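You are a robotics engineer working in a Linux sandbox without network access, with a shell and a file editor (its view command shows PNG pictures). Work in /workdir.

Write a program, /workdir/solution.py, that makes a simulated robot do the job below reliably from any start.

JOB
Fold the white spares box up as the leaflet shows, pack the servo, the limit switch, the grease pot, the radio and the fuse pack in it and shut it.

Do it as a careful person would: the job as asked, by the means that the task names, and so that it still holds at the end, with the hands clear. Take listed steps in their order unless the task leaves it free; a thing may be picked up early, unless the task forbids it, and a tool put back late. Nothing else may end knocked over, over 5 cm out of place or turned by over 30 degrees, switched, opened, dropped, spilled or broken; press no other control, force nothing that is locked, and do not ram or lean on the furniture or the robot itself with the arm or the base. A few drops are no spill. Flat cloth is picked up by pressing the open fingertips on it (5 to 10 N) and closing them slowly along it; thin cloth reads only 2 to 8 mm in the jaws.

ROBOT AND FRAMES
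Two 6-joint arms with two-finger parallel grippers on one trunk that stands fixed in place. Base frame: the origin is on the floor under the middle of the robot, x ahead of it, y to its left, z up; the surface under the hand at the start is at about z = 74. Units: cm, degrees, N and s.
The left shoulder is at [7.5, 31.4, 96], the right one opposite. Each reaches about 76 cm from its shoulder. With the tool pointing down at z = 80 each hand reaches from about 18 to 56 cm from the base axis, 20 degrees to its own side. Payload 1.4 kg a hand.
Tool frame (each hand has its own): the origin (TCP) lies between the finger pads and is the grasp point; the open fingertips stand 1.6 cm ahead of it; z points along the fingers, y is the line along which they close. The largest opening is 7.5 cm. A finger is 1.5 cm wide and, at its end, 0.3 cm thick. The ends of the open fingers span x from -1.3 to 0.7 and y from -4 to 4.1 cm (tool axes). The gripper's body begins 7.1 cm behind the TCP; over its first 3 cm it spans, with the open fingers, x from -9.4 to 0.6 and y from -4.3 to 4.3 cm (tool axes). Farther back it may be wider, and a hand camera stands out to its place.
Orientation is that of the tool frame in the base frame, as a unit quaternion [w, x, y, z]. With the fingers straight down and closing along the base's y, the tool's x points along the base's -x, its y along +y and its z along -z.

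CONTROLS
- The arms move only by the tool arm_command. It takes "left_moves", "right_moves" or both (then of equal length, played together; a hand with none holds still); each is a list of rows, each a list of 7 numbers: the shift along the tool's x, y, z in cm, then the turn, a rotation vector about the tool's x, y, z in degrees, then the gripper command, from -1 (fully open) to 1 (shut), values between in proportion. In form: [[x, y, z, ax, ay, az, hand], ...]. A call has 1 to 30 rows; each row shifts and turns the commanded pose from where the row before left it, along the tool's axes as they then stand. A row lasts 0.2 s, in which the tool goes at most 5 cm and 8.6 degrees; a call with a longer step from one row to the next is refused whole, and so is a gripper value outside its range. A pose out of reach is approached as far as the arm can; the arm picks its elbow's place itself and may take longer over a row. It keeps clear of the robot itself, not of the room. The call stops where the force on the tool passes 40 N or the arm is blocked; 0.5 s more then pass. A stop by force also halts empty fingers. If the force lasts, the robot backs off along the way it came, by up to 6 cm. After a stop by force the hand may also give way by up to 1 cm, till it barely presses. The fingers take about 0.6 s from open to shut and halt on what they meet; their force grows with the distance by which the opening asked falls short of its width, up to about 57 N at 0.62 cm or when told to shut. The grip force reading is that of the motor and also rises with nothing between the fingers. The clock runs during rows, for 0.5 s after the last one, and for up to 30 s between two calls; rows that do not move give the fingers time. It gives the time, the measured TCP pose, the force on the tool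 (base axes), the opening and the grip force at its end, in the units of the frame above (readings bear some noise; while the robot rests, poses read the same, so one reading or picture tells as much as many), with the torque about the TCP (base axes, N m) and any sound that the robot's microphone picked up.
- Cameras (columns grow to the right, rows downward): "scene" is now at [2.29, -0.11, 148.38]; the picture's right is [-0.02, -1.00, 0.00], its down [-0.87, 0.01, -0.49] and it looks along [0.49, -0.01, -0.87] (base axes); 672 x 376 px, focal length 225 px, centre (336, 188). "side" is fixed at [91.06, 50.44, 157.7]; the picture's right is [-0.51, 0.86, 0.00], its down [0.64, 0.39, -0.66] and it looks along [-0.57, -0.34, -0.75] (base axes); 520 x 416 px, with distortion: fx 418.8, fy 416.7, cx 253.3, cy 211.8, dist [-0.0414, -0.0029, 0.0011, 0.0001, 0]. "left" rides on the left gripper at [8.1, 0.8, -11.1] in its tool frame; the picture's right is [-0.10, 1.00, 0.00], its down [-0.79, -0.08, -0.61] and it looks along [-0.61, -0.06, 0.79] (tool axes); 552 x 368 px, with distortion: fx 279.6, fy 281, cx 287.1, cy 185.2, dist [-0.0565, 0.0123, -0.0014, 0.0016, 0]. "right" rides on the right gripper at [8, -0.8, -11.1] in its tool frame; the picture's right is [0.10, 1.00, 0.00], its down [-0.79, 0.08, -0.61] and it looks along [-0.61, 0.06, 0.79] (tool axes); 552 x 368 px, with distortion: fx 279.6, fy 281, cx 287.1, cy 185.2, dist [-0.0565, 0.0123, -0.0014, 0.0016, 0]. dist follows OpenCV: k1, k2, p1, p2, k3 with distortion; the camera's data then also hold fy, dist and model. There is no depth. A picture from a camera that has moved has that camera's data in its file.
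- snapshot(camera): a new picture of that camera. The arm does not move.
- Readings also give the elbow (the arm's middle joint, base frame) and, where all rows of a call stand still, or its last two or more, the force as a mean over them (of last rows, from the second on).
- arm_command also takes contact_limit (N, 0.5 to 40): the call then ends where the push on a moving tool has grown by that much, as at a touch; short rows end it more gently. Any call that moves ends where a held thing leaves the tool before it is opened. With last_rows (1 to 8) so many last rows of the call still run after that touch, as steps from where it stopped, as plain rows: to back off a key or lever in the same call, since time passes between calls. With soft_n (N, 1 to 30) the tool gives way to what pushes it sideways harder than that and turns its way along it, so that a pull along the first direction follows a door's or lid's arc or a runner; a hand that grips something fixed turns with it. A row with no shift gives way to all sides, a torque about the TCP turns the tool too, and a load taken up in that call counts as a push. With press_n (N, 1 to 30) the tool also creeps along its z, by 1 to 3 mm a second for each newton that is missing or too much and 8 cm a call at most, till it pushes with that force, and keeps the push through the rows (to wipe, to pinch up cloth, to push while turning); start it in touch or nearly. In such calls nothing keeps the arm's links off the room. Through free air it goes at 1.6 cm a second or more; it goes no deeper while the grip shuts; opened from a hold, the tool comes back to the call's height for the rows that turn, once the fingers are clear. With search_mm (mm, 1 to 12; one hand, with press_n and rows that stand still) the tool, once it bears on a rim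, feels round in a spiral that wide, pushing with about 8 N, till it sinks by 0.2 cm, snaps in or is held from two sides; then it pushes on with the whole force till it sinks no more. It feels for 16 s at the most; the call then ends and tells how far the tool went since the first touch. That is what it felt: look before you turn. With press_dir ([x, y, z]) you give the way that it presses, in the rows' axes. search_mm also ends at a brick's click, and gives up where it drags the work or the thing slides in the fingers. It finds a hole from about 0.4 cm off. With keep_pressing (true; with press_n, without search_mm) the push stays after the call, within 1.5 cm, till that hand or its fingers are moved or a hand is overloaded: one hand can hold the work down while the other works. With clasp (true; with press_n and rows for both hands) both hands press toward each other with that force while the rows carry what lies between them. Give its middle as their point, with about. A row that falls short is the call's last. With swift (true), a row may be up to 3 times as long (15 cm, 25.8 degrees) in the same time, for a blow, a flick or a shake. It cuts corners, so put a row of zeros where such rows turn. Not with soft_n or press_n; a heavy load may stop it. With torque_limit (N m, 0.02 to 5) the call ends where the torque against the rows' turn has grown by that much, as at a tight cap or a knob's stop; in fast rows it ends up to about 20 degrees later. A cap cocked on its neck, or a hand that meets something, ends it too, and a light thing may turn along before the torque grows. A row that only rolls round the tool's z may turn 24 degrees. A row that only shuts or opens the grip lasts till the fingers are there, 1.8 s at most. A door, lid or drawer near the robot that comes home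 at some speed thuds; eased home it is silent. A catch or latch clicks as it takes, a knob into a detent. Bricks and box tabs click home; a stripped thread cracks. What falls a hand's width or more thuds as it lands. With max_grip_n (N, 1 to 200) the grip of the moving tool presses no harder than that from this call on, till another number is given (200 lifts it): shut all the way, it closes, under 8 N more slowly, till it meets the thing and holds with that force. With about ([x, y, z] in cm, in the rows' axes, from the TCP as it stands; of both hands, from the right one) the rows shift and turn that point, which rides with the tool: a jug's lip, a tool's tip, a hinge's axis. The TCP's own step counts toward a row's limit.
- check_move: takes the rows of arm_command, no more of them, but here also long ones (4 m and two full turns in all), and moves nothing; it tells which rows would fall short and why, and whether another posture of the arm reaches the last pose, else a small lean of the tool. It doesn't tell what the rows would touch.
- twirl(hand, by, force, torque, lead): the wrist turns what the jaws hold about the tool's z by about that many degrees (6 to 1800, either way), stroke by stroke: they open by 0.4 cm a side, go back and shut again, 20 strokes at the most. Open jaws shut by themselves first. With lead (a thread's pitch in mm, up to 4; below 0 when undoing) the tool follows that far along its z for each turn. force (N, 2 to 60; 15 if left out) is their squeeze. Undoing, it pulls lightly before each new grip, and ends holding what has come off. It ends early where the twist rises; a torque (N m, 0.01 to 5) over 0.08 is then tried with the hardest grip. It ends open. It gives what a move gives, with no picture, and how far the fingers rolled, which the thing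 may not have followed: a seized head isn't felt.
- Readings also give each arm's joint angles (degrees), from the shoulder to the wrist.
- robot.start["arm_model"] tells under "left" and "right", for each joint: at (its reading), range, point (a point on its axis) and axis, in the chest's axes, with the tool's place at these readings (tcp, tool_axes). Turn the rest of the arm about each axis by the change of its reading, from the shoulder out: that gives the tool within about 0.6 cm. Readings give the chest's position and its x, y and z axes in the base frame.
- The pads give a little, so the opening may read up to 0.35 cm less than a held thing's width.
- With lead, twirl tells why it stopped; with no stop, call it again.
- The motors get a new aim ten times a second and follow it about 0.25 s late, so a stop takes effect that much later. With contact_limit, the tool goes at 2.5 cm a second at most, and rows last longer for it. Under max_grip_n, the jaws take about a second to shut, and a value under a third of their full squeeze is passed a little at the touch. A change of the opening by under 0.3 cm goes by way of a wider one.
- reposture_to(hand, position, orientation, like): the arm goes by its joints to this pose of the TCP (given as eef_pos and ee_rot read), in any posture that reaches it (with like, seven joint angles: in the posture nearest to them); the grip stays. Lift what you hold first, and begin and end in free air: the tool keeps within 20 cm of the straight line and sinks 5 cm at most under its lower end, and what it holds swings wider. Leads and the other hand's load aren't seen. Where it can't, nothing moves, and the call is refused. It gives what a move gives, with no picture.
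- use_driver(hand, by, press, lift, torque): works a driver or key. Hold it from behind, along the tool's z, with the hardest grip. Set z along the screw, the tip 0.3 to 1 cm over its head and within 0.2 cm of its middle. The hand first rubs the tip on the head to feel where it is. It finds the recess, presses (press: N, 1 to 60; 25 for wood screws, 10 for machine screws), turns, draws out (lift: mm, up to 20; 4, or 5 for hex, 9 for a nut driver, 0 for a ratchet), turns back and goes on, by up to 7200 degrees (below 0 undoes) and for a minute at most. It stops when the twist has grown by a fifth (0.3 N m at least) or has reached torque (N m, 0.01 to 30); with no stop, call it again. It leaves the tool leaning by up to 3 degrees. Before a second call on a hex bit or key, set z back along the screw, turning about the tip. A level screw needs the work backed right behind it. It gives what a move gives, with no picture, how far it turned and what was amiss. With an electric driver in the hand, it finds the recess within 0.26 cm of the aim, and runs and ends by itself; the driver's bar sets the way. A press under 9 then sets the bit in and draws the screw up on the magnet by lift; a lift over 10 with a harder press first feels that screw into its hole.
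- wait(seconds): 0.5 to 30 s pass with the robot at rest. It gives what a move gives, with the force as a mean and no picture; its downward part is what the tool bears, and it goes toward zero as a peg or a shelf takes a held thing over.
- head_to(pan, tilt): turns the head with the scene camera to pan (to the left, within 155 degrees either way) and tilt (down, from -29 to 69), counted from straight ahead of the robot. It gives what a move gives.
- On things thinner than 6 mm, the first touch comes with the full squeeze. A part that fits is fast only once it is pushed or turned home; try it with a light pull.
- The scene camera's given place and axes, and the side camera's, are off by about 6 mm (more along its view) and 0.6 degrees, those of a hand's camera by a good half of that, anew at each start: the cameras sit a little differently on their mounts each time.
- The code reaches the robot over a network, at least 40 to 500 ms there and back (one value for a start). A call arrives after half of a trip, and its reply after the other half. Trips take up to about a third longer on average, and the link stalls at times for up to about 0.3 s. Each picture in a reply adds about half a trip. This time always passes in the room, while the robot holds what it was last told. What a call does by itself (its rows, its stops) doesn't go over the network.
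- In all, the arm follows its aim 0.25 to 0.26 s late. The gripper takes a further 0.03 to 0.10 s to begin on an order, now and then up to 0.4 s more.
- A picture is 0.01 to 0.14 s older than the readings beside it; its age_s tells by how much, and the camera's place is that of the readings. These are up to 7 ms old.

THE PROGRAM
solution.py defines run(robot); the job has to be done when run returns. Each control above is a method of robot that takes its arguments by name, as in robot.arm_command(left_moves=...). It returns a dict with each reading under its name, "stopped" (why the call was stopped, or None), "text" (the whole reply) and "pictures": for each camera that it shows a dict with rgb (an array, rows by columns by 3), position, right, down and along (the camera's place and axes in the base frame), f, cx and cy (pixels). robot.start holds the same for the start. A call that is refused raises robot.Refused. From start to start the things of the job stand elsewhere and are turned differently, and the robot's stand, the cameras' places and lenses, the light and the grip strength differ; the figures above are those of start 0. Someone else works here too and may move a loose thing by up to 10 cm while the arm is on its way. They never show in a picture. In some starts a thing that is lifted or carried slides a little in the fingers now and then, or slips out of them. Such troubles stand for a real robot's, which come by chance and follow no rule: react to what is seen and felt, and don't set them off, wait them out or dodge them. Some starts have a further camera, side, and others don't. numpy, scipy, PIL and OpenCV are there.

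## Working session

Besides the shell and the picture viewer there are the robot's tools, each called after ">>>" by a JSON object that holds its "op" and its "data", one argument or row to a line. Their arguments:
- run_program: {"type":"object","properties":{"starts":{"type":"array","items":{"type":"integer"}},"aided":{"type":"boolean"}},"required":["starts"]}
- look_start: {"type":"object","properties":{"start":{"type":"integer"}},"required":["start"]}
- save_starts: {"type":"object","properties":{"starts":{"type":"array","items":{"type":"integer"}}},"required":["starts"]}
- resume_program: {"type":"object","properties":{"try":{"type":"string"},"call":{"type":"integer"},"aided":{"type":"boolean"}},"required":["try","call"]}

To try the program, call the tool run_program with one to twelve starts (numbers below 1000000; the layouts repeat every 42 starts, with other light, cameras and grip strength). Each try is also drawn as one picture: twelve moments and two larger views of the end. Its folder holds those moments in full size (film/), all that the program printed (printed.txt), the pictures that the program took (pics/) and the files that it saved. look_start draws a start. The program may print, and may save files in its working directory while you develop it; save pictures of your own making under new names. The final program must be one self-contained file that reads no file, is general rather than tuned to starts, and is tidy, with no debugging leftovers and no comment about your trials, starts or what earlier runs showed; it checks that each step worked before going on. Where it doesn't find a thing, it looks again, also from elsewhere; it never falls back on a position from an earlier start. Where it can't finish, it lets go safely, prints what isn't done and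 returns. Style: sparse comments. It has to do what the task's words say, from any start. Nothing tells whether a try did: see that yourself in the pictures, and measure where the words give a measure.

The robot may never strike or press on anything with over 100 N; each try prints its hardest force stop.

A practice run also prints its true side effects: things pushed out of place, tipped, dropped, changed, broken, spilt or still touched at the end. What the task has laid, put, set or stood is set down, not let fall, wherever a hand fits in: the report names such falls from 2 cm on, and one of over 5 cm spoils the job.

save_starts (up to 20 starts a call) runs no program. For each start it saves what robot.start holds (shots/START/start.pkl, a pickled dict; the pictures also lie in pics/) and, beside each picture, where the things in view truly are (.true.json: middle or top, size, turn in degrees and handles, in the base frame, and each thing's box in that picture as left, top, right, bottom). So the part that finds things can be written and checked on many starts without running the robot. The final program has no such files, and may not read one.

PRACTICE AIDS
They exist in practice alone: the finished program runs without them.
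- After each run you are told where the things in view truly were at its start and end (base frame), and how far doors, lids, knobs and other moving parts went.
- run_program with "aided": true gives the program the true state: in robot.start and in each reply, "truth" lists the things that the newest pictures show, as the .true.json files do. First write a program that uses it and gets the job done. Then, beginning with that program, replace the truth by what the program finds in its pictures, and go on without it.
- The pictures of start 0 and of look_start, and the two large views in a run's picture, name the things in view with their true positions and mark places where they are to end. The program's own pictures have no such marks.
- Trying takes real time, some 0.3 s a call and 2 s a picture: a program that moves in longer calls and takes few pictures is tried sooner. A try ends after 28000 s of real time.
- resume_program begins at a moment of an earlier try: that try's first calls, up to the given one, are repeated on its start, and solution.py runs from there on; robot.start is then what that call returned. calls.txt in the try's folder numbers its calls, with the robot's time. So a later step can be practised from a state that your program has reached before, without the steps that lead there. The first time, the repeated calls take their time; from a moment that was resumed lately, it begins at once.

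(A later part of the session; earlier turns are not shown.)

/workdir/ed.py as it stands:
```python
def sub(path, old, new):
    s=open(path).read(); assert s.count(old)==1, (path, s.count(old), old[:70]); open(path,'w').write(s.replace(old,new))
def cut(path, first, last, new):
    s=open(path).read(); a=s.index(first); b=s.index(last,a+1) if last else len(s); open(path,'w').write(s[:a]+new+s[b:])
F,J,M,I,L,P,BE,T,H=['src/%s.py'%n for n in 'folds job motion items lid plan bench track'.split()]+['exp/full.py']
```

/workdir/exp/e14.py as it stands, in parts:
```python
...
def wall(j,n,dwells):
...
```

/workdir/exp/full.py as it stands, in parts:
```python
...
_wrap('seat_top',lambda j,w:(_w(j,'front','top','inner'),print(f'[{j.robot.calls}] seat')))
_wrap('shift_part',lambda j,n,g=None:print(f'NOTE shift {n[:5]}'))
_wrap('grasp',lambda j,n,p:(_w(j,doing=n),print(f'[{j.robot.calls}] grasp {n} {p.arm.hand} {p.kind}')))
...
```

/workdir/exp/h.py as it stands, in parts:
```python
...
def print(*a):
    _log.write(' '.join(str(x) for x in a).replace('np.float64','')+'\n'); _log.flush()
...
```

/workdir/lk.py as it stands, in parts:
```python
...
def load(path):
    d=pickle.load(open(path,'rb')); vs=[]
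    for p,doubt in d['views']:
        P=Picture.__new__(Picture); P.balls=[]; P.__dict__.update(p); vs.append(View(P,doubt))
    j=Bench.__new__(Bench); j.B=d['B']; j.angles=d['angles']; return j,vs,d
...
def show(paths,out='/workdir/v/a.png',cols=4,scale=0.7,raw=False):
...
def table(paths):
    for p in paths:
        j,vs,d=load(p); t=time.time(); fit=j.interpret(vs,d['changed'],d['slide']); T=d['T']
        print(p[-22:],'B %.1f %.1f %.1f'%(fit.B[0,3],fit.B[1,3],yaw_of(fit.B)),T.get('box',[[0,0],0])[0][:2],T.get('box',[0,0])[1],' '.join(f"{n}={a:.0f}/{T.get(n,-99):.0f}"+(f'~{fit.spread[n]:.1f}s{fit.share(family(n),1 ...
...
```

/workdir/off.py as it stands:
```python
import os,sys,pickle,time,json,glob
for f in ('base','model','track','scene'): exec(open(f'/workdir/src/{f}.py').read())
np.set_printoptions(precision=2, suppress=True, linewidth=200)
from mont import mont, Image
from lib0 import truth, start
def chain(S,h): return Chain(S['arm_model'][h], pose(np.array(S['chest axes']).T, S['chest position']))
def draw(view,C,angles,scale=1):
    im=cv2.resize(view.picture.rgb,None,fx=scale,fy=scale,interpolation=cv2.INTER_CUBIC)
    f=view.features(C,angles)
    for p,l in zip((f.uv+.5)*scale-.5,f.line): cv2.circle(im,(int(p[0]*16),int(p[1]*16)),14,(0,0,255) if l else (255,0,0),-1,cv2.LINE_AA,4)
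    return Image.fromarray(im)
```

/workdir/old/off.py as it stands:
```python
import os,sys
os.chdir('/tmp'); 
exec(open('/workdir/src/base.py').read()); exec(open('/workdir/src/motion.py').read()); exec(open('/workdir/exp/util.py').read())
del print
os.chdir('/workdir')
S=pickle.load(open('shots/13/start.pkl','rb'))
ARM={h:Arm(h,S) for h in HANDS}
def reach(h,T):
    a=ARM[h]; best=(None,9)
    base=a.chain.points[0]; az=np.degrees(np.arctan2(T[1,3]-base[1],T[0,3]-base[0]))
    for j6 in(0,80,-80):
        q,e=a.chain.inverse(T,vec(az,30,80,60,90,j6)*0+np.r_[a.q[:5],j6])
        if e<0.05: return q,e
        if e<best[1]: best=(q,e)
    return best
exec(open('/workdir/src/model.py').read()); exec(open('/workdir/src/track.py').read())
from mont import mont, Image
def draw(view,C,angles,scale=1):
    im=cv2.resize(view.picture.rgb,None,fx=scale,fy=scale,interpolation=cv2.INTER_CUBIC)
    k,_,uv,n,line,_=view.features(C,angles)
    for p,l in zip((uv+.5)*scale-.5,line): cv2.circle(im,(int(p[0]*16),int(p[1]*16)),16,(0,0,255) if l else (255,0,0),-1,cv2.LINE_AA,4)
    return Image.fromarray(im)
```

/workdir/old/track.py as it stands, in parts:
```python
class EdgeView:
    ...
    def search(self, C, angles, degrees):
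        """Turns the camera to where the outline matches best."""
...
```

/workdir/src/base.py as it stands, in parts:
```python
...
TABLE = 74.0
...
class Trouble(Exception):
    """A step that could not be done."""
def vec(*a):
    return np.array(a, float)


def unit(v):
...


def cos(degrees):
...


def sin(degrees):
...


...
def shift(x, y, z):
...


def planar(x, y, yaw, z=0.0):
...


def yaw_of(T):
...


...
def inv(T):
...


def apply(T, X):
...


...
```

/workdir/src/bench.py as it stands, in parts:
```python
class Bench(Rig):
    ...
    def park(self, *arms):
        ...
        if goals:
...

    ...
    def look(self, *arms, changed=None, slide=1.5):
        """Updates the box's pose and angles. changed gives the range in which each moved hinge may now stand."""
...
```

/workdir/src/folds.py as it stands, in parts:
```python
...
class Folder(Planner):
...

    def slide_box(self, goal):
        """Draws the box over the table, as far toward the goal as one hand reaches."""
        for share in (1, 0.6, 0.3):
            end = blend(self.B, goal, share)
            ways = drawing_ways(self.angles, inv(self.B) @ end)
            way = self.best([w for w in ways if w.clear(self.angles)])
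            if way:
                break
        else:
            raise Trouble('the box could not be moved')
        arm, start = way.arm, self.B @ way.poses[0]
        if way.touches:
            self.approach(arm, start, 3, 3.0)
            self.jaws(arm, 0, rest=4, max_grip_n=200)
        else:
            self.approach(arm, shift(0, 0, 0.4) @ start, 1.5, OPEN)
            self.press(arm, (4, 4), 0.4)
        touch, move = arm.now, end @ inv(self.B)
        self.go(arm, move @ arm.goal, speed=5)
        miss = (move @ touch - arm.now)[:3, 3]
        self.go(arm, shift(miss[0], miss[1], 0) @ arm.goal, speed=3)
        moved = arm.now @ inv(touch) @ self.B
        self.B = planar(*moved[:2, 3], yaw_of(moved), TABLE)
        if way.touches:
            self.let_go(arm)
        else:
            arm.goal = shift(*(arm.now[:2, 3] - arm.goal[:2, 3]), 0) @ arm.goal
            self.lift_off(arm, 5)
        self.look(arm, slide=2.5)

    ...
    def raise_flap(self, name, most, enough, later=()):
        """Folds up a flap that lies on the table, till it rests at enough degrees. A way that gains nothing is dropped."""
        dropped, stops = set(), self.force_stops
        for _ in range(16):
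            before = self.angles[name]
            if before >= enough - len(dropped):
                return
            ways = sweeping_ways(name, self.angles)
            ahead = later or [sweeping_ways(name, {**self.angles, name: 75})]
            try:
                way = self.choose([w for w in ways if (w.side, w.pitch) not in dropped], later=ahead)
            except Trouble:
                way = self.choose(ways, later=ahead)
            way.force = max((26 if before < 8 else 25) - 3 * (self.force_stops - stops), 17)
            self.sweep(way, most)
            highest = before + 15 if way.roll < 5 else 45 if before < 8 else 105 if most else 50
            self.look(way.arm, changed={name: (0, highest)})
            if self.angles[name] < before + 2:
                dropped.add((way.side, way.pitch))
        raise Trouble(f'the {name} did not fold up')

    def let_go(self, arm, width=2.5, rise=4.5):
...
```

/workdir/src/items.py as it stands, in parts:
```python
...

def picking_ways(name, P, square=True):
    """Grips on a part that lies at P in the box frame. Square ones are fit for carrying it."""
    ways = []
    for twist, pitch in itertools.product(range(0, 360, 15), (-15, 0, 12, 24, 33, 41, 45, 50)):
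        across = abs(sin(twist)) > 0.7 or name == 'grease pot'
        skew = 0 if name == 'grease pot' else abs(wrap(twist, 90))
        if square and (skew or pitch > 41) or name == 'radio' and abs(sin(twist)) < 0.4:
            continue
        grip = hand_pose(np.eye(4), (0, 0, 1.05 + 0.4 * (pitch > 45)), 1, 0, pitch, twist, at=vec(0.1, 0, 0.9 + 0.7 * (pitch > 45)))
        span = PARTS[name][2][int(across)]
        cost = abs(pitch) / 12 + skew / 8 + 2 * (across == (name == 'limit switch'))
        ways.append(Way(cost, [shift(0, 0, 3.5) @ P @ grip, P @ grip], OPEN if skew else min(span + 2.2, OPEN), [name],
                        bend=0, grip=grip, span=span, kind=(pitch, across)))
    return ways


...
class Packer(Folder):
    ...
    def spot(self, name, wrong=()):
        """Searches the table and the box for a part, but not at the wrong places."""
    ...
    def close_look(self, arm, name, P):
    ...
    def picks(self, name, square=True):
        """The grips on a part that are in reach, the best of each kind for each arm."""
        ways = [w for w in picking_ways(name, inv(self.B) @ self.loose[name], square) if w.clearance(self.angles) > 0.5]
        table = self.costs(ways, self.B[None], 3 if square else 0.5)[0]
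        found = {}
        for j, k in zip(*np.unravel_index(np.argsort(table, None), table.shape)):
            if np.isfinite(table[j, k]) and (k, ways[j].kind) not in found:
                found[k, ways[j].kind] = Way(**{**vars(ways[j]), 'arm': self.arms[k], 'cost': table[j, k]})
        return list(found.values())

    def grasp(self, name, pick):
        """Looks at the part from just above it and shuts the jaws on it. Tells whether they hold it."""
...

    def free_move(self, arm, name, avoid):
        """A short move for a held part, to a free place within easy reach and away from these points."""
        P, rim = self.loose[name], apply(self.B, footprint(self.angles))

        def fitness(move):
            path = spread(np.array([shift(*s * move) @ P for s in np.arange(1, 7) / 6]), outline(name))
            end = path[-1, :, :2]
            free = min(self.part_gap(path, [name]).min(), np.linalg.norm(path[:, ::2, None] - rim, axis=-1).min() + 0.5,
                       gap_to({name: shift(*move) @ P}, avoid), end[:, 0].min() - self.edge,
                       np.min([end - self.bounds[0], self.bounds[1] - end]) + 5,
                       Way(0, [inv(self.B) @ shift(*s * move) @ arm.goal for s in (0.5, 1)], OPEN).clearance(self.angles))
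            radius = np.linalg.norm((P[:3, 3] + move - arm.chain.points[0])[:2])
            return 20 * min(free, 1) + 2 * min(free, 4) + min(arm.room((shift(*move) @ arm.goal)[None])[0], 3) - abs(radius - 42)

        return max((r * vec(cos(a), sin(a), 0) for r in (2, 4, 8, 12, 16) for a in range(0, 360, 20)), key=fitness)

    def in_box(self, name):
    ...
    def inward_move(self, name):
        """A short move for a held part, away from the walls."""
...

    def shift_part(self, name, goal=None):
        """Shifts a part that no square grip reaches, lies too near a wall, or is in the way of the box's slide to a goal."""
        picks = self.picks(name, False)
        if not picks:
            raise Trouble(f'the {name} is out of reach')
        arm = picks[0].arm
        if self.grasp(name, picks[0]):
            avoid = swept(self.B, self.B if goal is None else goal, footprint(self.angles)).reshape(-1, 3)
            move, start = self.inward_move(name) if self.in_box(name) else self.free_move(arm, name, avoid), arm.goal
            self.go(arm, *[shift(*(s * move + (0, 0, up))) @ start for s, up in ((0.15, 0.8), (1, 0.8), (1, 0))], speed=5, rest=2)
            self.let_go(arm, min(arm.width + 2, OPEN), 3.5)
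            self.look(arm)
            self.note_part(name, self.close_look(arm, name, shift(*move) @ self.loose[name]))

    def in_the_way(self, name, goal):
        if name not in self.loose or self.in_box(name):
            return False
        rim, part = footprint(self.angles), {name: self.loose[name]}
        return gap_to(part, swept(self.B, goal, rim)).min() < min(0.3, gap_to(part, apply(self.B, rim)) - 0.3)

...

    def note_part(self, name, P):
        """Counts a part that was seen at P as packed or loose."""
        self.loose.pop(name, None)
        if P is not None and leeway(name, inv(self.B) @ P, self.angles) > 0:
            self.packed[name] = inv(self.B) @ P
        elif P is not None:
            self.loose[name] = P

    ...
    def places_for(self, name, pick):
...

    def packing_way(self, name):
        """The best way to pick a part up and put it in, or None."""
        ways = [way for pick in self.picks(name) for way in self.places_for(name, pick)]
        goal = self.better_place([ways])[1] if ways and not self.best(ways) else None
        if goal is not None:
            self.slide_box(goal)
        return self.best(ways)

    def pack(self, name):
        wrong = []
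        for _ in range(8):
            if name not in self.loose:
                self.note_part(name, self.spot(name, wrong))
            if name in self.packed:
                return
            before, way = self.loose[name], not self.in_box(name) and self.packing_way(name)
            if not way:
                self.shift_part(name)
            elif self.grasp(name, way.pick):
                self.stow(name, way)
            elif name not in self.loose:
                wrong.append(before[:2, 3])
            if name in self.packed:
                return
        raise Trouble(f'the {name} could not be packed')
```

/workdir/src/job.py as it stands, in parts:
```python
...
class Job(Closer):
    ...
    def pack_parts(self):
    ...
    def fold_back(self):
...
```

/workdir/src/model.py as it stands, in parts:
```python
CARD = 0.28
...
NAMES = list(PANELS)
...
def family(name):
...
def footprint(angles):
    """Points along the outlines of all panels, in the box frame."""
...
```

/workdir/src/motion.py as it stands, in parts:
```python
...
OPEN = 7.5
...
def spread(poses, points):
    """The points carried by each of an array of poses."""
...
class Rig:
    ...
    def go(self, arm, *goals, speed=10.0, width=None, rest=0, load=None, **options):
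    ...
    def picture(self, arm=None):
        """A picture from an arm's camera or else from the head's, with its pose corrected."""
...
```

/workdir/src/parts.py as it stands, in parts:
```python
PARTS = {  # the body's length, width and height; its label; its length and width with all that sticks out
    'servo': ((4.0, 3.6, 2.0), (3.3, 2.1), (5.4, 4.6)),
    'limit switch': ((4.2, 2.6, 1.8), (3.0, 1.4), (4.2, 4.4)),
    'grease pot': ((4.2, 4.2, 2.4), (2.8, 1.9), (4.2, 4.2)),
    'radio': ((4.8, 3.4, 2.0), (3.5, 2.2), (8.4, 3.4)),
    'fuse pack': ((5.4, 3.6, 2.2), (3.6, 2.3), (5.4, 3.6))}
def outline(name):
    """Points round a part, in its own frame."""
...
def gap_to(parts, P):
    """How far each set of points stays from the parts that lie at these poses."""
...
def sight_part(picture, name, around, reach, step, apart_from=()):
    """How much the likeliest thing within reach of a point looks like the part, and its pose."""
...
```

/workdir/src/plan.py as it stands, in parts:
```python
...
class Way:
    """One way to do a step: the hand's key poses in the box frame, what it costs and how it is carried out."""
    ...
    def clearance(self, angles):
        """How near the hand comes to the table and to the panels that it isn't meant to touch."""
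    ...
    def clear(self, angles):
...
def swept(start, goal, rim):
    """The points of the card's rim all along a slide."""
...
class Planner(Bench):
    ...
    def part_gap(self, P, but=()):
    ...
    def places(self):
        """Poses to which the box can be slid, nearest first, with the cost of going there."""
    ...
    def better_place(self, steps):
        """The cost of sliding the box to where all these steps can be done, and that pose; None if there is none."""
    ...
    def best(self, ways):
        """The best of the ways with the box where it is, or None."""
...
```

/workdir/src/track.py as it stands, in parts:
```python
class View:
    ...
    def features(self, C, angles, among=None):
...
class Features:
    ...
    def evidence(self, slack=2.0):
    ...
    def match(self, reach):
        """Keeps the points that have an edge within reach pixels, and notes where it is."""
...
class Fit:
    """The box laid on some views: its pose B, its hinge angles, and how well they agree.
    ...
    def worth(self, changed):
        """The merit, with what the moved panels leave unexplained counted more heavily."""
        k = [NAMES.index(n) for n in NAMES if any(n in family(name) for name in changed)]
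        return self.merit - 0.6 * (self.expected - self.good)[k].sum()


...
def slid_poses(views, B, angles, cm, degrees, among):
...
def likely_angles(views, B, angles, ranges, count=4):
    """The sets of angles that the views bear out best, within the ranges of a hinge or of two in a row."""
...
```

```bash
cd /workdir && ./tr 079_start54 914 940 l | cut -c1-170; grep -A22 "914\] grasp" runs/079_start54/log.txt | cut -c1-200
```

```text
915 travel p17.7,40.0,8.46 e0.0,-0.5,-0.1 w5.81 g0 F-2,0,-2 
916 travel p18.8,51.3,4.22 e-0.2,-0.4,0.2 w5.81 g0 F-0,1,3 
918 grasp p18.9,50.6,2.82 e0.2,-0.4,0.1 w5.81 g0 F-11,3,1 
919 settle p18.3,50.9,2.32 e-0.5,-0.1,-0.4 w5.81 g0 F9,-3,-1 
920 settle p18.7,50.9,2.58 e-0.1,-0.1,-0.1 w5.81 g0 F-5,2,-1 
921 grasp p18.6,51.0,0.80 e-0.1,-0.0,0.3 w5.81 g0 F-0,-1,3 
922 settle p18.7,51.0,0.44 e-0.1,-0.0,-0.1 w5.81 g0 F-10,2,2 
923 grasp p18.8,51.0,0.38 e0.1,-0.0,-0.1 w3.49 g29 F2,-0,1 
924 travel p3.7,5.4,8.04 e-0.2,0.1,-0.3 w3.49 g29 F-2,2,-3 
927 lower_i p3.8,5.3,6.70 e-0.1,0.0,0.1 w3.49 g29 F-5,10,1 
928 lower_i p3.8,5.2,3.99 e-0.1,-0.1,0.4 w3.49 g29 F-1,1,2 
929 settle p4.0,5.3,3.57 e0.0,-0.0,-0.0 w3.49 g29 F-1,-1,2 
930 lower_i p4.0,5.2,2.04 e0.0,-0.1,0.0 w3.49 g29 F-1,2,2 
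931 lower_i p4.1,5.1,0.91 e0.1,-0.2,0.2 w3.49 g29 F-7,9,7 
932 stow p4.1,5.1,0.65 e0.1,-0.2,-0.1 w4.47 g0 F0,0,2 
933 stow p4.1,5.0,7.03 e0.1,-0.3,-0.7 w4.47 g0 F0,0,-4 
934 stow p4.0,5.1,7.13 e0.1,-0.2,-0.6 w7.49 g0 F1,-1,-2 
[914] grasp fuse pack left (41, np.True_)
[917] close left fuse pack merit 1.31 (56.8,32.1,80) exp (57.0,32.8,75) true [58.5, 31.8, 75.1] yaw 79.0 tilt 0 box(20.4,50.4)
[926 2952r] look left  B=(39.0,-18.6,1.7) true(38.9,-19.1,0) front=89/89 roll=178/179 flap=68/70? side+=86/89 front ear+=90/90 back ear+=84/85 wing+=93/93? side-=88/89 front ear-=90/90? back ear-=86/8
[936 2972r] look left  B=(39.0,-18.6,1.4) true(38.9,-19.1,0) front=89/89 roll=178/179 flap=68/70? side+=85/89 front ear+=90/90 back ear+=85/85 wing+=93/93? side-=88/89 front ear-=90/90? back ear-=86/8
[937] close left fuse pack merit 1.47 (44.2,-13.6,0) exp (42.5,-13.2,1) true [44.3, -14.1, 75.4] yaw 0.0 tilt 0 box(5.4,4.3)
NOTE shift fuse 
STOP the fuse pack is out of reach
```

```bash
cd /workdir && cat pl.py plansim.py; ls runs/079_start75/ck_7* runs/079_start54/ck_9* runs/079_start54/ck_8*
```

```text
import sys,os
os.chdir('/tmp')
for f in 'base model track scene motion calib bench parts plan folds items lid job'.split():
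    if os.path.exists(f'/workdir/src/{f}.py'): exec(compile(open(f'/workdir/src/{f}.py').read(),f,'exec'))
import pickle,time
np.set_printoptions(precision=2, suppress=True, linewidth=200)
def load(path,cls=None):
    cls=cls or Folder
    d,arms,T=pickle.load(open('/workdir/'+path,'rb')); j=cls.__new__(cls); j.__dict__.update(d); j.arms=[]
    for a in arms: x=Arm.__new__(Arm); x.load=np.zeros(2); x.unsure=True; x.__dict__.update(a); x.chain=Chain.__new__(Chain); x.chain.__dict__.update(a['chain']); j.arms.append(x)
    j.T=T
    def slide(goal): print('slide',j.B[:2,3],yaw_of(j.B),'->',goal[:2,3],yaw_of(goal)); j.B=goal
    j.slide_box=slide
    return j
exec(open('/workdir/pl.py').read())
import json,copy
base=load('runs/064_start13/ck_packed.pkl',Job)
for a in base.arms: c=a.chain; c.straight=c.square[2]-np.angle((c.plane[1]-c.plane[0])/(c.plane[2]-c.plane[1]),deg=True)
def things(f):
    d=json.load(open(f)); return d if isinstance(d,list) else d['things']
for s in map(int,sys.argv[1:]):
    T={}
    for cam in ('scene','left','right','side'):
        f=f'/workdir/shots/{s}/pics/000_{cam}.true.json'
        if os.path.exists(f): T.update({t['name']:t for t in things(f)})
    j=copy.copy(base); b=T['white spares box']; j.B=planar(*b['centre'][:2],b['yaw'],TABLE); j.packed={}; j.angles={n:0.0 for n in HINGES}
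    j.loose={n:planar(*T[n]['centre'][:2],T[n]['yaw'],TABLE) for n in PARTS if n in T}
    st=pickle.load(open(f'/workdir/shots/{s}/start.pkl','rb')); j.edge=table_edge(Picture(st['pictures']['scene']),j.B); j.edge={9:32,19:28,35:27,22:22}.get(s,j.edge); j.claim_space()
    out=[f'{s} B({j.B[0,3]:.0f},{j.B[1,3]:.0f},{yaw_of(j.B):.0f}) e{j.edge:.0f}']; t0=time.time()
    def slide(goal): out.append(f'>({goal[0,3]:.0f},{goal[1,3]:.0f},{yaw_of(goal):.0f})'+('' if j.best([w for w in drawing_ways(j.angles,inv(j.B)@goal) if w.clear(j.angles)]) else '½' if j.best([w for w in drawing_ways(j.angles,inv(j.B)@blend(j.B,goal,0.3)) if w.clear(j.angles)]) else 'NOWAY')+''.join('!PUSH'+n[:3] for n in j.loose if j.in_the_way(n,goal))); j.B=goal
    Folder.slide_box=lambda j,g:slide(g); del j.slide_box; j.force_stops=0; j.inset=6.5
    def shift_part(name,goal=None):
        picks=j.picks(name,False); arm=picks[0].arm; arm.goal=j.loose[name]@picks[0].grip
        avoid=swept(j.B,goal,footprint(j.angles)).reshape(-1,3); m=j.free_move(arm,name,avoid); p=j.loose[name][:2,3]
        j.loose[name]=shift(*m)@j.loose[name]; out.append(f'[{name[:3]} {p[0]:.0f},{p[1]:.0f}+{m[0]:.0f},{m[1]:.0f}]')
    j.shift_part=shift_part
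    j.look=lambda *a,**k:None
    for n in 'hold_down release seat_top park take'.split(): setattr(j,n,lambda *a,**k:None)
    class Rb:
        def wait(s,**k): pass
    j.robot=Rb()
    def sweep(way,most):
        n=way.touches[0]; a=j.angles[n]; way.roll=30; j.angles[n]=17 if a<8 else 55 if a<40 else min(0.62*most-7,80 if 'side' in n else 99); a<8 and out.append(n[0]+n[-1]+way.arm.hand[0])
    j.sweep=sweep
    def ear(n,w,h): j.angles[n]=0.62*EARS[n][0]-7; out.append(n[0]+'e'+n[-1]+w.arm.hand[0])
    j.fold_ear=ear
    j.lift_front=lambda w,h:(j.angles.update(front=41,roll=64),out.append('lift'))
    def tuck(w,h): j.angles.update({'front':90,'roll':180,'side+':89,'side-':89,'front ear+':90,'front ear-':90}); out.append('tuck'); return True
    j.tuck_roll=tuck
    j.hoist=lambda w:(setattr(j,'nxt',11),out.append('hoist'),j.angles.update(back=11))
    j.raise_back=lambda w:(out.append('raise'),j.angles.update(back=40))
    try:
        j.fold_sides(); j.fold_ears(); j.fold_front(); j.fold_lid(); j.loose={}; j.fold_back()
        j.choose(closing_ways(j.back_arm(),j.angles),guiding_ways(j.front_arm(),j.angles))
    except Trouble as e: out.append('TROUBLE '+str(e))
    print(' '.join(out),f'{time.time()-t0:.0f}s',flush=True)
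runs/079_start54/ck_80.pkl
runs/079_start54/ck_811.pkl
runs/079_start54/ck_830.pkl
runs/079_start54/ck_841.pkl
runs/079_start54/ck_851.pkl
runs/079_start54/ck_861.pkl
runs/079_start54/ck_871.pkl
runs/079_start54/ck_883.pkl
runs/079_start54/ck_893.pkl
runs/079_start54/ck_903.pkl
runs/079_start54/ck_913.pkl
runs/079_start54/ck_926.pkl
runs/079_start54/ck_936.pkl
runs/079_start75/ck_706.pkl
runs/079_start75/ck_726.pkl
runs/079_start75/ck_735.pkl
runs/079_start75/ck_750.pkl
runs/079_start75/ck_763.pkl
runs/079_start75/ck_773.pkl
runs/079_start75/ck_786.pkl
runs/079_start75/ck_796.pkl
```

```bash
cd /workdir && ./sm 079 61 | sed -E 's/.*\|4\|/|4|/; s/np\.[A-Za-z_]+//g' | cut -c1-900; grep -n "sweep flap" runs/079_start61/log.txt | cut -c1-60
```

```text
|4| [553]w+: l→21 l !581FORCE→29/20 l→38 l→76 l→92 [647]w-: l→2 l→9 l→11 l→26 l→28 l→36 l→53 l→79 >(36.4,-0.2,-9) l→93 [835]flap: l→17(sh0.69) l→83/33 |5| [869]grasp servoR (0, False) m1.26→(sh0.63) m1.50 [890]grasp limit switchR (0, False) m1.40→(sh0.60) m1.39 STOP the grease pot was not found
106:[835] sweep flap left at 0 side 1 pitch 0 top 29 spot [-
108:[852] sweep flap left at 17 side 1 pitch 0 top 42 spot [
```

```bash
cd /workdir && ./tr 079_start61 852 868 l | cut -c1-150; python3 - <<'EOF'
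exec(open('/workdir/lk.py').read().split("if __name__")[0])
import glob
p=[q for q in glob.glob('/workdir/runs/079_start61/look_8*.pkl')]
print(sorted(p))
q=[x for x in sorted(p) if 860<int(x[-7:-4])<870]
show(q,cols=2,scale=1)
table(q)
EOF
```

```text
853 travel 20 p1.2,0.2,3.47 e0.4,0.2,0.5 w7.37 g0 F-2,-0,2 
854 approac 20 p1.1,0.2,0.94 e0.4,0.2,0.4 w7.37 g0 F-0,-0,3 
855 settle 20 p0.9,0.1,0.52 e0.2,0.1,-0.1 w7.37 g0 F0,4,2 
856 settle 20 p0.8,-0.1,0.52 e0.0,-0.1,-0.1 w7.37 g0 F-1,5,2 
857 press 20 p0.8,-0.1,0.04 e0.1,-0.1,0.1 w7.37 g0 F-1,4,3 
858 press 20 p0.9,-0.0,-0.21 e0.2,-0.0,0.1 w7.36 g0 F1,1,18 
859 roll_to 22 p0.7,-0.1,-0.14 e0.5,-0.1,0.0 w6.32 g12 F3,-3,17 
860 press 22 p0.6,0.2,-0.29 e0.5,0.2,0.0 w6.32 g11 F3,0,26 
861 roll_to 40 p0.5,0.1,0.40 e0.5,0.1,0.1 w5.74 g13 F2,0,26 
862 roll_to 55 p0.2,-0.0,0.87 e0.6,-0.0,-0.0 w5.14 g6 F4,1,22 
863 roll_to 66 p-0.1,-0.0,1.16 e0.8,-0.0,-0.0 w4.20 g7 F6,-6,18 
864 roll_to 67 p-1.0,0.2,1.21 e0.5,0.2,0.1 w3.52 g11 F7,-1,20 
865 sweep 67 p-1.0,0.2,1.22 e0.5,0.2,0.1 w3.52 g10 F7,-2,20 
866 sweep 33 p1.5,0.2,0.50 e0.8,0.2,0.1 w7.22 g0 F-0,4,13 
867 lift_of 33 p0.8,-0.5,5.49 e0.1,-0.5,-0.4 w7.22 g0 F1,-0,-3 
['/workdir/runs/079_start61/look_809.pkl', '/workdir/runs/079_start61/look_833.pkl', '/workdir/runs/079_start61/look_835.pkl', '/workdir/runs/079_start61/look_852.pkl', '/workdir/runs/079_start61/look_869.pkl', '/workdir/runs/079_start61/look_879.pkl', '/workdir/runs/079_start61/look_889.pkl', '/workdir/runs/079_start61/look_899.pkl']
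9_start61/look_869.pkl B 35.7 -3.2 -10.2 [35.5, -4.1] -12.0 front=88/89 roll=180/179 flap=83/33~1.1s0.70 side+=90/92 front ear+=90/90 back ear+=90/89 wing+=91/91 side-=87/89 front ear-=90/90 back ear-=91/89 wing-=94/94 share 0.72 0.9s
```

View /workdir/v/a.png

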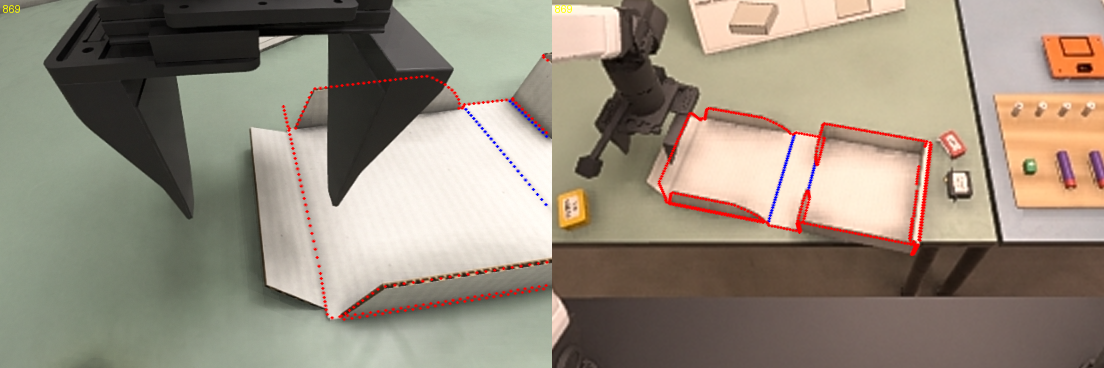

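```bash
cd /workdir && OMP_NUM_THREADS=1 python3 - <<'EOF'
exec(open('/workdir/lk.py').read().split("if __name__")[0])
j,vs,d=load('/workdir/runs/079_start61/look_869.pkl')
changed=d['changed']; print(changed)
moved = {n for name in changed for n in family(name)}
among = [n for n in NAMES if n not in moved]
angles=dict(j.angles)
guesses = [j.B] + slid_poses(vs, j.B, angles, 1.5, 6.5, among)
fit = max((Fit(vs, B, angles, slide=1.5, reaches=(6, 3), among=among) for B in guesses), key=lambda f: f.merit)
doubts = {n: 8 if n in changed else 2.5 for n in angles if n in changed or angles[n] > 2}
opts=likely_angles(vs, fit.B, angles, changed)+[{**angles,'flap':33}]
k=NAMES.index('flap')
for a in opts:
    f=Fit(vs, fit.B, a, doubts, slide=0.5, reaches=(5, 3, 3)); print(a['flap'],round(f.angles['flap']),f.good[k],f.expected[k],f.good.sum(),f.expected.sum(),round(f.worth(changed),1))
print([(a,[round(v.features(inv(fit.B) @ v.picture.T, {**angles,'flap':a}, ['flap']).evidence(2)) for v in vs]) for a in range(10,100,6)])
EOF
```

```text
{'flap': (0, 105)}
32.0 31 45 61 387 550 184.9
84.0 83 55 79 461 637 223.6
2.0 7 25 64 431 623 189.6
96.0 86 29 79 432 636 179.4
33 31 45 61 386 550 183.9
[(10, [0, 16]), (16, [2, 15]), (22, [5, 16]), (28, [12, 16]), (34, [13, 15]), (40, [9, 16]), (46, [-6, 15]), (52, [-5, 15]), (58, [-7, 15]), (64, [-10, 9]), (70, [-7, 13]), (76, [-6, 15]), (82, [10, 15]), (88, [-2, 15]), (94, [-3, 15])]
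```

```bash
cd /workdir && python3 - <<'EOF'
import glob,re,collections
R=collections.defaultdict(list)
for d in sorted(glob.glob('runs/07[89]_start*')):
    tr={}
    for l in open(d+'/trace.txt'):
        p=l.split(); tr[int(p[0])]=p
    L=open(d+'/log.txt').read().split('\n')
    for i,l in enumerate(L):
        m=re.match(r'\[(\d+)\] sweep (\S+) \w+ at (\S+)',l)
        if not m or float(m[3])<8: continue
        n=m[2]
        lk=next((x for x in L[i+1:i+8] if ' look ' in x),None)
        if not lk: continue
        e=int(re.match(r'\[(\d+)',lk)[1]); k=re.search(re.escape(n)+r'=(-?\d+)/(-?\d+)',lk)
        if not k: continue
        c=sum(tr[q][1].startswith('roll_to') for q in range(int(m[1]),e) if q in tr)
        R[n[:4],'laid' if c>5 else 'five' if c==5 else 'few'].append((int(m[3]),int(k[2])))
for k in sorted(R): print(k,len(R[k]),' '.join(f'{a}>{b}' for a,b in sorted(R[k],key=lambda t:t[1])[:: 1 if len(R[k])<30 else 3]), 'max',max(b for a,b in R[k]))
EOF
```

```text
('flap', 'five') 11 9>23 17>30 16>32 12>33 17>33 13>34 18>35 16>41 18>58 15>59 16>60 max 60
('flap', 'laid') 23 18>32 17>35 26>41 17>67 32>68 35>68 31>69 16>69 32>70 16>70 31>70 29>70 44>70 34>70 40>70 28>70 16>71 13>71 29>71 19>72 16>72 18>72 16>73 max 73
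('roll', 'few') 1 8>31 max 31
('roll', 'five') 8 12>15 8>18 13>23 12>23 13>24 15>27 9>29 11>33 max 33
('roll', 'laid') 7 9>9 12>20 13>20 13>21 11>23 13>23 13>30 max 30
('side', 'few') 7 8>7 8>20 8>22 34>34 37>38 44>46 49>48 max 48
('side', 'five') 90 9>14 17>20 15>23 22>24 14>24 17>25 26>27 24>28 13>29 8>31 27>31 15>32 19>33 15>34 20>36 23>37 17>38 28>39 25>40 27>42 13>43 13>44 29>46 26>48 31>55 29>58 34>60 37>61 38>62 31>66 max 68
('side', 'laid') 73 14>26 37>70 67>72 42>72 71>74 56>74 39>74 67>75 45>75 61>75 43>76 48>76 48>77 39>77 72>77 74>77 67>77 72>77 44>78 72>78 40>78 46>79 41>79 68>80 60>80 max 80
('wing', 'few') 23 8>10 10>12 10>12 21>19 21>20 24>24 23>25 22>25 22>25 30>25 30>25 27>27 20>29 8>31 38>35 50>47 57>57 58>58 73>75 79>78 78>78 84>80 89>90 max 90
('wing', 'five') 50 9>11 14>24 28>25 13>26 26>27 11>29 16>30 10>31 10>33 20>34 10>35 23>36 29>40 25>42 12>42 24>51 30>58 max 73
('wing', 'laid') 111 81>8 12>32 29>36 45>52 30>67 28>69 33>70 35>73 38>74 38>75 40>76 31>77 43>78 53>79 38>80 38>81 42>82 35>84 49>87 70>88 66>89 53>90 52>91 64>92 78>92 76>92 83>93 86>94 90>95 78>95 75>96 73>96 87>97 81>97 79>97 82>98 78>99 max 100
```

```bash
cd /workdir && cp -r src old/src_0010 && python3 - <<'EOF'
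from ed import *
# E: limits on the angle read after a sweep
sub(F,"""            highest = before + 15 if way.roll < 5 else 45 if before < 8 else 105 if most else 50
            self.look(way.arm, changed={name: (0, highest)})
""","""            laid_over = way.roll != way.top
            highest = 0 if way.roll < 5 else 45 if before < 8 else 50 if not most else 0.62 * most + 1 if laid_over else 72
            self.look(way.arm, changed={name: (0, max(before + 15, highest))})
""")
sub(T,"""        return self.merit - 0.6 * (self.expected - self.good)[k].sum()""",
"""        beyond = sum(max(self.angles[name] - high - 2, 0) for name, (_, high) in changed.items())
        return self.merit - 0.6 * (self.expected - self.good)[k].sum() - 6 * beyond""")
sub(T,'''"""The merit, with what the moved panels leave unexplained counted more heavily."""''','''"""The merit, less what the moved panels leave unexplained and what they stand beyond their range."""''')
# B
cut(I,"        def fitness(move):\n            path = spread","        return max((r * vec(cos(a), sin(a), 0) for r in (2, 4","""        low, high = np.minimum(self.bounds[0], P[:2, 3]) - 5, np.maximum(self.bounds[1], P[:2, 3]) + 5

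        def fitness(move):
            path = spread(np.array([shift(*s * move) @ P for s in np.arange(1, 7) / 6]), outline(name))
            end = path[-1, :, :2]
            hand = Way(0, [inv(self.B) @ shift(*s * move) @ arm.goal for s in (0.33, 0.67, 1)], OPEN).clearance(self.angles)
            gaps = vec(self.part_gap(path, [name]).min(), np.linalg.norm(path[:, ::2, None] - rim, axis=-1).min() + 0.5, hand,
                       gap_to({name: shift(*move) @ P}, avoid), end[:, 0].min() - self.edge, np.min([end - low, high - end]))
            radius = np.linalg.norm((P[:3, 3] + move - arm.chain.points[0])[:2])
            room = arm.room((shift(*move) @ arm.goal)[None])[0]
            return np.minimum(gaps, 1) @ (20, 20, 50, 20, 20, 20) + 2 * min(gaps.min(), 4) + min(room, 3) - abs(radius - 42)

""")
sub(I,"apply(self.B, footprint(self.angles))\n\n        low,","apply(self.B, footprint(self.angles))\n        low,")
# C
cut(I,"    def slide_box(self, goal):","    def note_part",'''    def check_parts(self):
        """Makes sure where the loose parts lie, as far as the head sees them."""
        self.park()
        picture = self.picture()
        for name, P in self.loose.items():
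            if sight_part(picture, name, P[:3, 3], 1.5, 0.3)[0] < 0.4:
                merit, seen = sight_part(picture, name, P[:3, 3], 21, 0.3)
                self.loose[name] = seen if merit > 0.52 else P

    def slide_box(self, goal):
        """Takes the parts that the card would sweep along out of its way first."""
        if self.loose:
            self.check_parts()
        for _, name in itertools.product(range(3), PARTS):
            if name not in self.loose and name not in self.packed:
                self.note_part(name, self.spot(name))
            if self.in_the_way(name, goal) and self.picks(name, False):
                self.shift_part(name, goal)
        super().slide_box(goal)

''')
# D
cut(I,"    def packing_way(self, name):","            if name in self.packed:\n                return\n        raise",'''    def packing_way(self, name, fussy):
        """The best way to pick a part up and put it in. Where there is none, it moves the box or the part instead."""
        ways = [way for pick in ([] if self.in_box(name) else self.picks(name)) for way in self.places_for(name, pick)]
        upright = [way for way in ways if way.pick.kind[0] <= 24]
        neat = [way for way in upright if way.cost < way.pick.cost + 2.5]
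        for options in filter(None, (neat, upright) if fussy else (ways,)):
            if self.best(options):
                return self.best(options)
            goal = self.better_place([options])[1]
            if goal is not None:
                return self.slide_box(goal)
        return self.shift_part(name)

    def pack(self, name):
        wrong = []
        for attempt in range(10):
            if name not in self.loose:
                self.note_part(name, self.spot(name, wrong))
            if name in self.packed:
                return
            before, way = self.loose[name], self.packing_way(name, attempt < 3)
            if way and self.grasp(name, way.pick):
                self.stow(name, way)
            elif way and name not in self.loose:
                wrong.append(before[:2, 3])
''')
sub(I,"def picking_ways(name, P, square=True):\n","def picking_ways(name, P, square, slack):\n")
sub(I,"OPEN if skew else min(span + 2.2, OPEN)","OPEN if skew else min(span + slack, OPEN)")
sub(I,"""        ways = [w for w in picking_ways(name, inv(self.B) @ self.loose[name], square) if w.clearance(self.angles) > 0.5]
""","""        slack, margin = (1.0, 0.15) if self.in_box(name) else (2.2, 0.5)
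        ways = [w for w in picking_ways(name, inv(self.B) @ self.loose[name], square, slack) if w.clearance(self.angles) > margin]
""")
sub(I,"self.let_go(arm, min(arm.width + 2, OPEN), 3.5)","self.let_go(arm, min(arm.width + 2, picks[0].width), 3.5)")
EOF
cat > /tmp/pk.py <<'EOF'
exec(open('/workdir/pl.py').read())
import glob,re,copy
for r in sys.argv[1:]:
    L=open(f'/workdir/runs/{r}/log.txt').read()
    m=re.search(r'==== DONE 5 .*? (\d+) \d\d:',L)
    if not m: continue
    j=load(f'runs/{r}/ck_{m[1]}.pkl',Job); out=[r[-2:]+f' B({j.B[0,3]:.0f},{j.B[1,3]:.0f},{yaw_of(j.B):.0f})']; t0=time.time()
    if len(j.loose)<5: continue
    def slide(goal): out.append(f'>({goal[0,3]:.0f},{goal[1,3]:.0f},{yaw_of(goal):.0f})'+''.join('!'+n[:3] for n in j.loose if j.in_the_way(n,goal))); j.B=goal
    j.slide_box=slide
    def shift_part(name,goal=None):
        picks=j.picks(name,False); arm=picks[0].arm; arm.goal=j.loose[name]@picks[0].grip
        avoid=swept(j.B,j.B,footprint(j.angles)).reshape(-1,3); m=j.free_move(arm,name,avoid); p=j.loose[name][:2,3]
        j.loose[name]=shift(*m)@j.loose[name]; out.append(f'[{name[:3]}{picks[0].kind[0]} {p[0]:.0f},{p[1]:.0f}+{m[0]:.0f},{m[1]:.0f}]')
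    j.shift_part=shift_part
    j.grasp=lambda n,p:True
    def stow(n,w): del j.loose[n]; j.packed[n]=w.place; out.append(f'{n[:3]}{w.arm.hand[0].upper()}{w.pick.kind[0]}c{w.cost-w.pick.cost:.1f}')
    j.stow=stow
    try: j.pack_parts()
    except Trouble as e: out.append('TROUBLE '+str(e))
    print(' '.join(out),f'{time.time()-t0:.0f}s',flush=True)
EOF
(OMP_NUM_THREADS=1 python3 /tmp/pk.py $(cd runs; ls -d 078_start*) > /tmp/o1 2>&1 &  OMP_NUM_THREADS=1 python3 /tmp/pk.py $(cd runs; ls -d 079_start*) > /tmp/o2 2>&1; wait); cat /tmp/o1 /tmp/o2
```

```text
42 B(38,-0,-7) serR0c0.0 limR0c0.0 greR0c2.0 radL0c0.0 fusL0c4.2 6s
43 B(40,-4,1) serR0c0.0 limR0c0.0 greR0c1.6 radL0c0.3 fusL12c4.3 7s
45 B(37,-5,-11) serR0c0.0 [lim50 65,-35+-16,0] limR0c0.0 greR0c0.8 radL0c0.8 fusL12c0.0 9s
49 B(38,-3,-8) serR0c0.0 limR0c0.0 greR24c1.7 radL0c0.7 [fus33 62,45+-15,-5] fusL12c4.1 7s
61 B(37,-1,-7) serR0c0.0 limR24c0.0 greL12c0.2 radL24c1.4 fusL0c1.3 8s
62 B(36,-8,-2) serR0c0.0 limR0c0.0 greR-15c1.5 radL24c0.0 fusL12c0.7 7s
64 B(38,-1,-11) serR-15c0.0 limR0c0.0 [gre33 63,-18+-15,-5] greR0c1.9 radL0c0.0 fusL0c3.5 9s
66 B(39,-5,-1) serR0c0.0 limR24c0.0 greR0c1.9 radL0c2.0 fusL12c0.0 6s
69 B(38,-1,-11) serR0c0.0 [lim45 68,-19+-11,-4] limR12c0.0 greR0c1.7 [rad33 60,50+-12,-10] radL0c0.0 fusL0c3.2 9s
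73 B(43,3,3) serR0c0.0 [lim50 68,-13+1,-4] [lim50 68,-17+-0,2] [lim50 68,-15+-16,0] limR24c0.0 greL24c0.1 radL24c1.4 fusL12c1.9 13s
77 B(36,13,-17) serR0c0.7 limR12c0.0 greR24c2.0 radL0c0.0 [fus41 62,54+-15,5] fusL0c0.0 11s
81 B(39,-1,-3) serR0c0.0 limR12c0.0 [gre50 72,-14+-15,-5] greR0c1.7 radL12c0.8 fusL0c1.3 8s
46 B(40,5,-0) serR0c0.7 limR24c0.7 greR0c1.9 radL0c0.8 [fus50 67,45+-6,-10] fusL24c3.8 7s
Traceback (most recent call last):
  File "/tmp/pk.py", line 19, in <module>
    try: j.pack_parts()
         ~~~~~~~~~~~~^^
  File "job", line 71, in pack_parts
  File "items", line 268, in pack
  File "items", line 259, in packing_way
  File "/tmp/pk.py", line 12, in shift_part
    picks=j.picks(name,False); arm=picks[0].arm; arm.goal=j.loose[name]@picks[0].grip
                                   ~~~~~^^^
IndexError: list index out of range
```

```bash
cd /workdir && sed -i 's/picks=j.picks(name,False); arm=picks\[0\].arm/picks=j.picks(name,False)\n        if not picks: raise Trouble("nopick "+name+str(j.loose[name][:2,3]))\n        arm=picks[0].arm/' /tmp/pk.py && (OMP_NUM_THREADS=1 python3 /tmp/pk.py 079_start53 079_start54 079_start57 079_start61 079_start62 > /tmp/o1 2>&1 &  OMP_NUM_THREADS=1 python3 /tmp/pk.py 079_start66 079_start67 079_start75 079_start76 079_start77 079_start81 > /tmp/o2 2>&1; wait); cat /tmp/o1 /tmp/o2; ./sm 079 53 | sed -E 's/.*\|5\|/|5|/; s/np\.[A-Za-z_]+//g' | cut -c1-900
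```

```text
53 B(54,-5,17) [ser50 71,-12+0,2] TROUBLE nopick servo[71.51 -9.55] 2s
54 B(38,-19,0) serR0c0.0 limR0c0.7 greR0c1.5 >(38,-16,0) radL24c0.0 fusL24c2.0 9s
57 B(39,-5,0) serR0c0.0 limR0c0.0 greR0c1.4 radL0c0.4 fusL24c0.0 8s
62 B(38,-14,2) serR0c0.0 limR0c0.0 greR-15c1.7 radL12c0.8 fusL24c1.0 6s
66 B(38,-2,-9) serR0c0.0 limR24c0.0 greR0c1.6 radL0c0.4 fusL0c2.2 6s
67 B(37,-2,-12) serR-15c0.7 limR0c0.0 greR0c1.9 >(33,1,-6) [rad0 26,40+12,10] radL0c0.4 fusL12c0.8 8s
75 B(44,21,176) >(44,18,176) serR24c0.0 >(42,12,170) limR24c0.0 greR24c1.7 [rad41 59,51+-12,-10] radL0c0.0 [fus45 68,41+-16,0] fusL0c0.0 13s
76 B(49,-11,14) [ser50 73,-34+-12,10] serR24c0.0 limR24c0.7 greR0c1.9 radL24c0.8 [fus33 66,32+-16,0] >(47,-8,20) fusL24c0.8 9s
77 B(37,6,-13) serR0c0.0 limR0c0.0 greR24c1.4 radL0c0.0 [fus41 63,54+-16,0] fusL0c0.0 9s
81 B(41,3,-5) serR0c0.0 limR12c0.0 [gre50 72,-14+-15,-5] greR0c0.8 radL12c0.0 fusL0c0.0 8s
|5| NOTE shift servo [704]grasp servoR (50, False) m1.24 MOVED 714 box [53.1, -4.4, 74.2] [40.5, 2.4, 74.1] STOP the box was not made out
```

```bash
cd /workdir && python3 - <<'EOF'
from ed import *
cut(I,"    def free_move(self, arm, name, avoid):","        low, high = np.minimum",'''    def free_move(self, pick, name, goal):
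        """A short move for a part in this grip, to a free place within easy reach and clear of the box's slide to a goal."""
        arm, P, rim = pick.arm, self.loose[name], footprint(self.angles)
        grip, avoid, rim = P @ pick.grip, swept(self.B, goal, rim).reshape(-1, 3), apply(self.B, rim)
''')
sub(I,"shift(*s * move) @ arm.goal for s in (0.33","shift(*s * move) @ grip for s in (0.33")
sub(I,"room = arm.room((shift(*move) @ arm.goal)[None])[0]","room = arm.room((shift(*move) @ grip)[None])[0]")
cut(I,"    def shift_part(self, name, goal=None):","    def in_the_way",'''    def shift_part(self, name, pick, move):
        arm = pick.arm
        if self.grasp(name, pick):
            start = arm.goal
            self.go(arm, *[shift(*(s * move + (0, 0, up))) @ start for s, up in ((0.15, 0.8), (1, 0.8), (1, 0))], speed=5, rest=2)
            self.let_go(arm, min(arm.width + 2, pick.width), 3.5)
            self.look(arm)
            self.note_part(name, self.close_look(arm, name, shift(*move) @ self.loose[name]))

    def unblock(self, name):
        """Slides the box off the line from the nearer shoulder to a part. Tells whether it lay on that line."""
        spot, rim = self.loose[name][:2, 3], footprint(self.angles)[::3]
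        toward = min((arm.chain.points[0, :2] - spot for arm in self.arms), key=np.linalg.norm)
        line = spot + np.outer(np.arange(0, 25, 3), unit(toward))

        def overlap(B):
            return max(8 - np.linalg.norm(apply(B, rim)[:, None, :2] - line, axis=-1).min(), 0)

        goal = min(self.places(), key=lambda place: place[1] + 10 * overlap(place[0]), default=[self.B])[0]
        helps = overlap(goal) < overlap(self.B) - 1.5
        if helps:
            self.slide_box(goal)
        return helps

    def bring_in_reach(self, name):
        """Shifts a part that no square grip reaches, or that lies in the box too near a wall."""
        pick, move = next(iter(self.picks(name, False)), None), np.zeros(3)
        if pick:
            move = self.inward_move(name) if self.in_box(name) else self.free_move(pick, name, self.B)
        if np.linalg.norm(move) < 5 and not self.in_box(name) and self.unblock(name):
            return
        if not pick:
            raise Trouble(f'the {name} is out of reach')
        self.shift_part(name, pick, move)

''')
sub(I,"""            if self.in_the_way(name, goal) and self.picks(name, False):
                self.shift_part(name, goal)
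""","""            for pick in self.picks(name, False)[:1] if self.in_the_way(name, goal) else ():
                self.shift_part(name, pick, self.free_move(pick, name, goal))
""")
sub(I,"        return self.shift_part(name)\n","        return self.bring_in_reach(name)\n")
import re
s=open('/tmp/pk.py').read()
a=s.index("    def shift_part"); b=s.index("    j.shift_part=")
s=s[:a]+"""    def shift_part(name,pick,m):
        p=j.loose[name][:2,3]; j.loose[name]=shift(*m)@j.loose[name]; out.append(f'[{name[:3]}{pick.kind[0]} {p[0]:.0f},{p[1]:.0f}+{m[0]:.0f},{m[1]:.0f}]')
"""+s[b:]
open('/tmp/pk.py','w').write(s)
s=open('plansim.py').read()
a=s.index("    def shift_part"); b=s.index("    j.shift_part=")
s=s[:a]+"""    def shift_part(name,pick,m):
        p=j.loose[name][:2,3]; j.loose[name]=shift(*m)@j.loose[name]; out.append(f'[{name[:3]}{pick.kind[0]} {p[0]:.0f},{p[1]:.0f}+{m[0]:.0f},{m[1]:.0f}]')
    j.check_parts=lambda:None; j.grasp=lambda n,p:True; j.spot=lambda n:None
    def stow(n,w): del j.loose[n]; j.packed[n]=w.place; out.append(f'{n[:3]}{w.arm.hand[0].upper()}{w.pick.kind[0]}'+(f'c{w.cost-w.pick.cost:.0f}' if w.cost-w.pick.cost>2.5 else ''))
    j.stow=stow
"""+s[b:]
s=s.replace("j.loose={}; j.fold_back()","j.pack_parts() if len(j.loose)==5 else j.loose.clear(); j.fold_back()")
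open('plansim.py','w').write(s)
sub('/workdir/exp/full.py',"lambda j,n,g=None:print(f'NOTE shift {n[:5]}')","lambda j,n,p,m:print(f'NOTE shift {n[:5]} {m[0]:.0f},{m[1]:.0f}')")
EOF
(OMP_NUM_THREADS=1 python3 /tmp/pk.py 079_start53 079_start76 > /tmp/o1 2>&1 &  OMP_NUM_THREADS=1 python3 /tmp/pk.py 078_start73 079_start75 > /tmp/o2 2>&1; wait); cat /tmp/o1 /tmp/o2
OMP_NUM_THREADS=1 python3 - <<'EOF'
exec(open('/workdir/pl.py').read())
j=load('runs/079_start54/ck_936.pkl',Job); n='fuse pack'
j.loose[n]=planar(44.2,-13.6,0,TABLE+CARD)
ps=j.picks(n,False); print([(p.arm.hand,p.kind,round(p.cost,1),p.width) for p in ps]); print(j.inward_move(n))
EOF
```

```text
53 B(54,-5,17) >(52,1,17) [ser50 71,-12+-4,-1] [ser45 67,-13+2,-1] TROUBLE the servo is out of reach 10s
76 B(49,-11,14) [ser50 73,-34+-12,10] serR24c0.0 limR24c0.7 greR0c1.9 radL24c0.8 [fus33 66,32+-16,0] >(47,-8,20) fusL24c0.8 8s
Traceback (most recent call last):
  File "/tmp/pk.py", line 17, in <module>
    try: j.pack_parts()
         ~~~~~~~~~~~~^^
  File "job", line 71, in pack_parts
  File "items", line 290, in pack
  File "items", line 281, in packing_way
  File "items", line 179, in bring_in_reach
  File "items", line 168, in unblock
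  File "plan", line 84, in places
AttributeError: 'Job' object has no attribute 'inset'
[('right', (24, np.True_), np.float64(2.0), 4.6), ('right', (33, np.True_), np.float64(2.8), 4.6), ('left', (33, np.True_), np.float64(5.0), 4.6)]
[-1.46  0.35  0.  ]
```

```bash
cd /workdir && sed -i 's/    if len(j.loose)<5: continue/    j.inset=6.5\n    if len(j.loose)<5: continue/' /tmp/pk.py && OMP_NUM_THREADS=1 python3 - <<'EOF'
exec(open('/workdir/pl.py').read())
import re
L=open('/workdir/runs/079_start53/log.txt').read(); m=re.search(r'==== DONE 5 .*? (\d+) \d\d:',L)
j=load(f'runs/079_start53/ck_{m[1]}.pkl',Job); n='servo'
print({k:(P[:2,3],yaw_of(P)) for k,P in j.loose.items()},j.bounds,j.edge)
for B in (j.B,planar(52,1,17,TABLE),planar(50,6,17,TABLE)):
    j.B=B; print('B',B[:2,3])
    for p in j.picks(n,False):
        g=j.loose[n]@p.grip; print(p.arm.hand,p.kind,round(p.cost,1),g[:3,2],j.free_move(p,n,B))
EOF
```

```text
{'servo': (array([ 71.16, -11.52]), np.float64(150.0)), 'limit switch': (array([ 61.56, -18.42]), np.float64(0.0)), 'grease pot': (array([ 68.46, -19.92]), np.float64(29.999999999999996)), 'radio': (array([48.66, 46.98]), np.float64(105.00000000000001)), 'fuse pack': (array([60.06, 55.98]), np.float64(135.0))} (array([ 15.  , -20.92]), array([68.77, 56.98])) 37.5
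B [53.6  -4.84]
right (50, False) 11.4 [ 0.66  0.38 -0.64] [0.35 1.97 0.  ]
B [52.  1.]
right (50, np.True_) 9.6 [ 0.77  0.   -0.64] [-1.   -1.73  0.  ]
right (50, False) 11.4 [ 0.66  0.38 -0.64] [-8.  0.  0.]
B [50.  6.]
right (50, np.True_) 9.6 [ 0.77  0.   -0.64] [-16.   0.   0.]
right (50, False) 11.4 [ 0.66  0.38 -0.64] [-16.   0.   0.]
```

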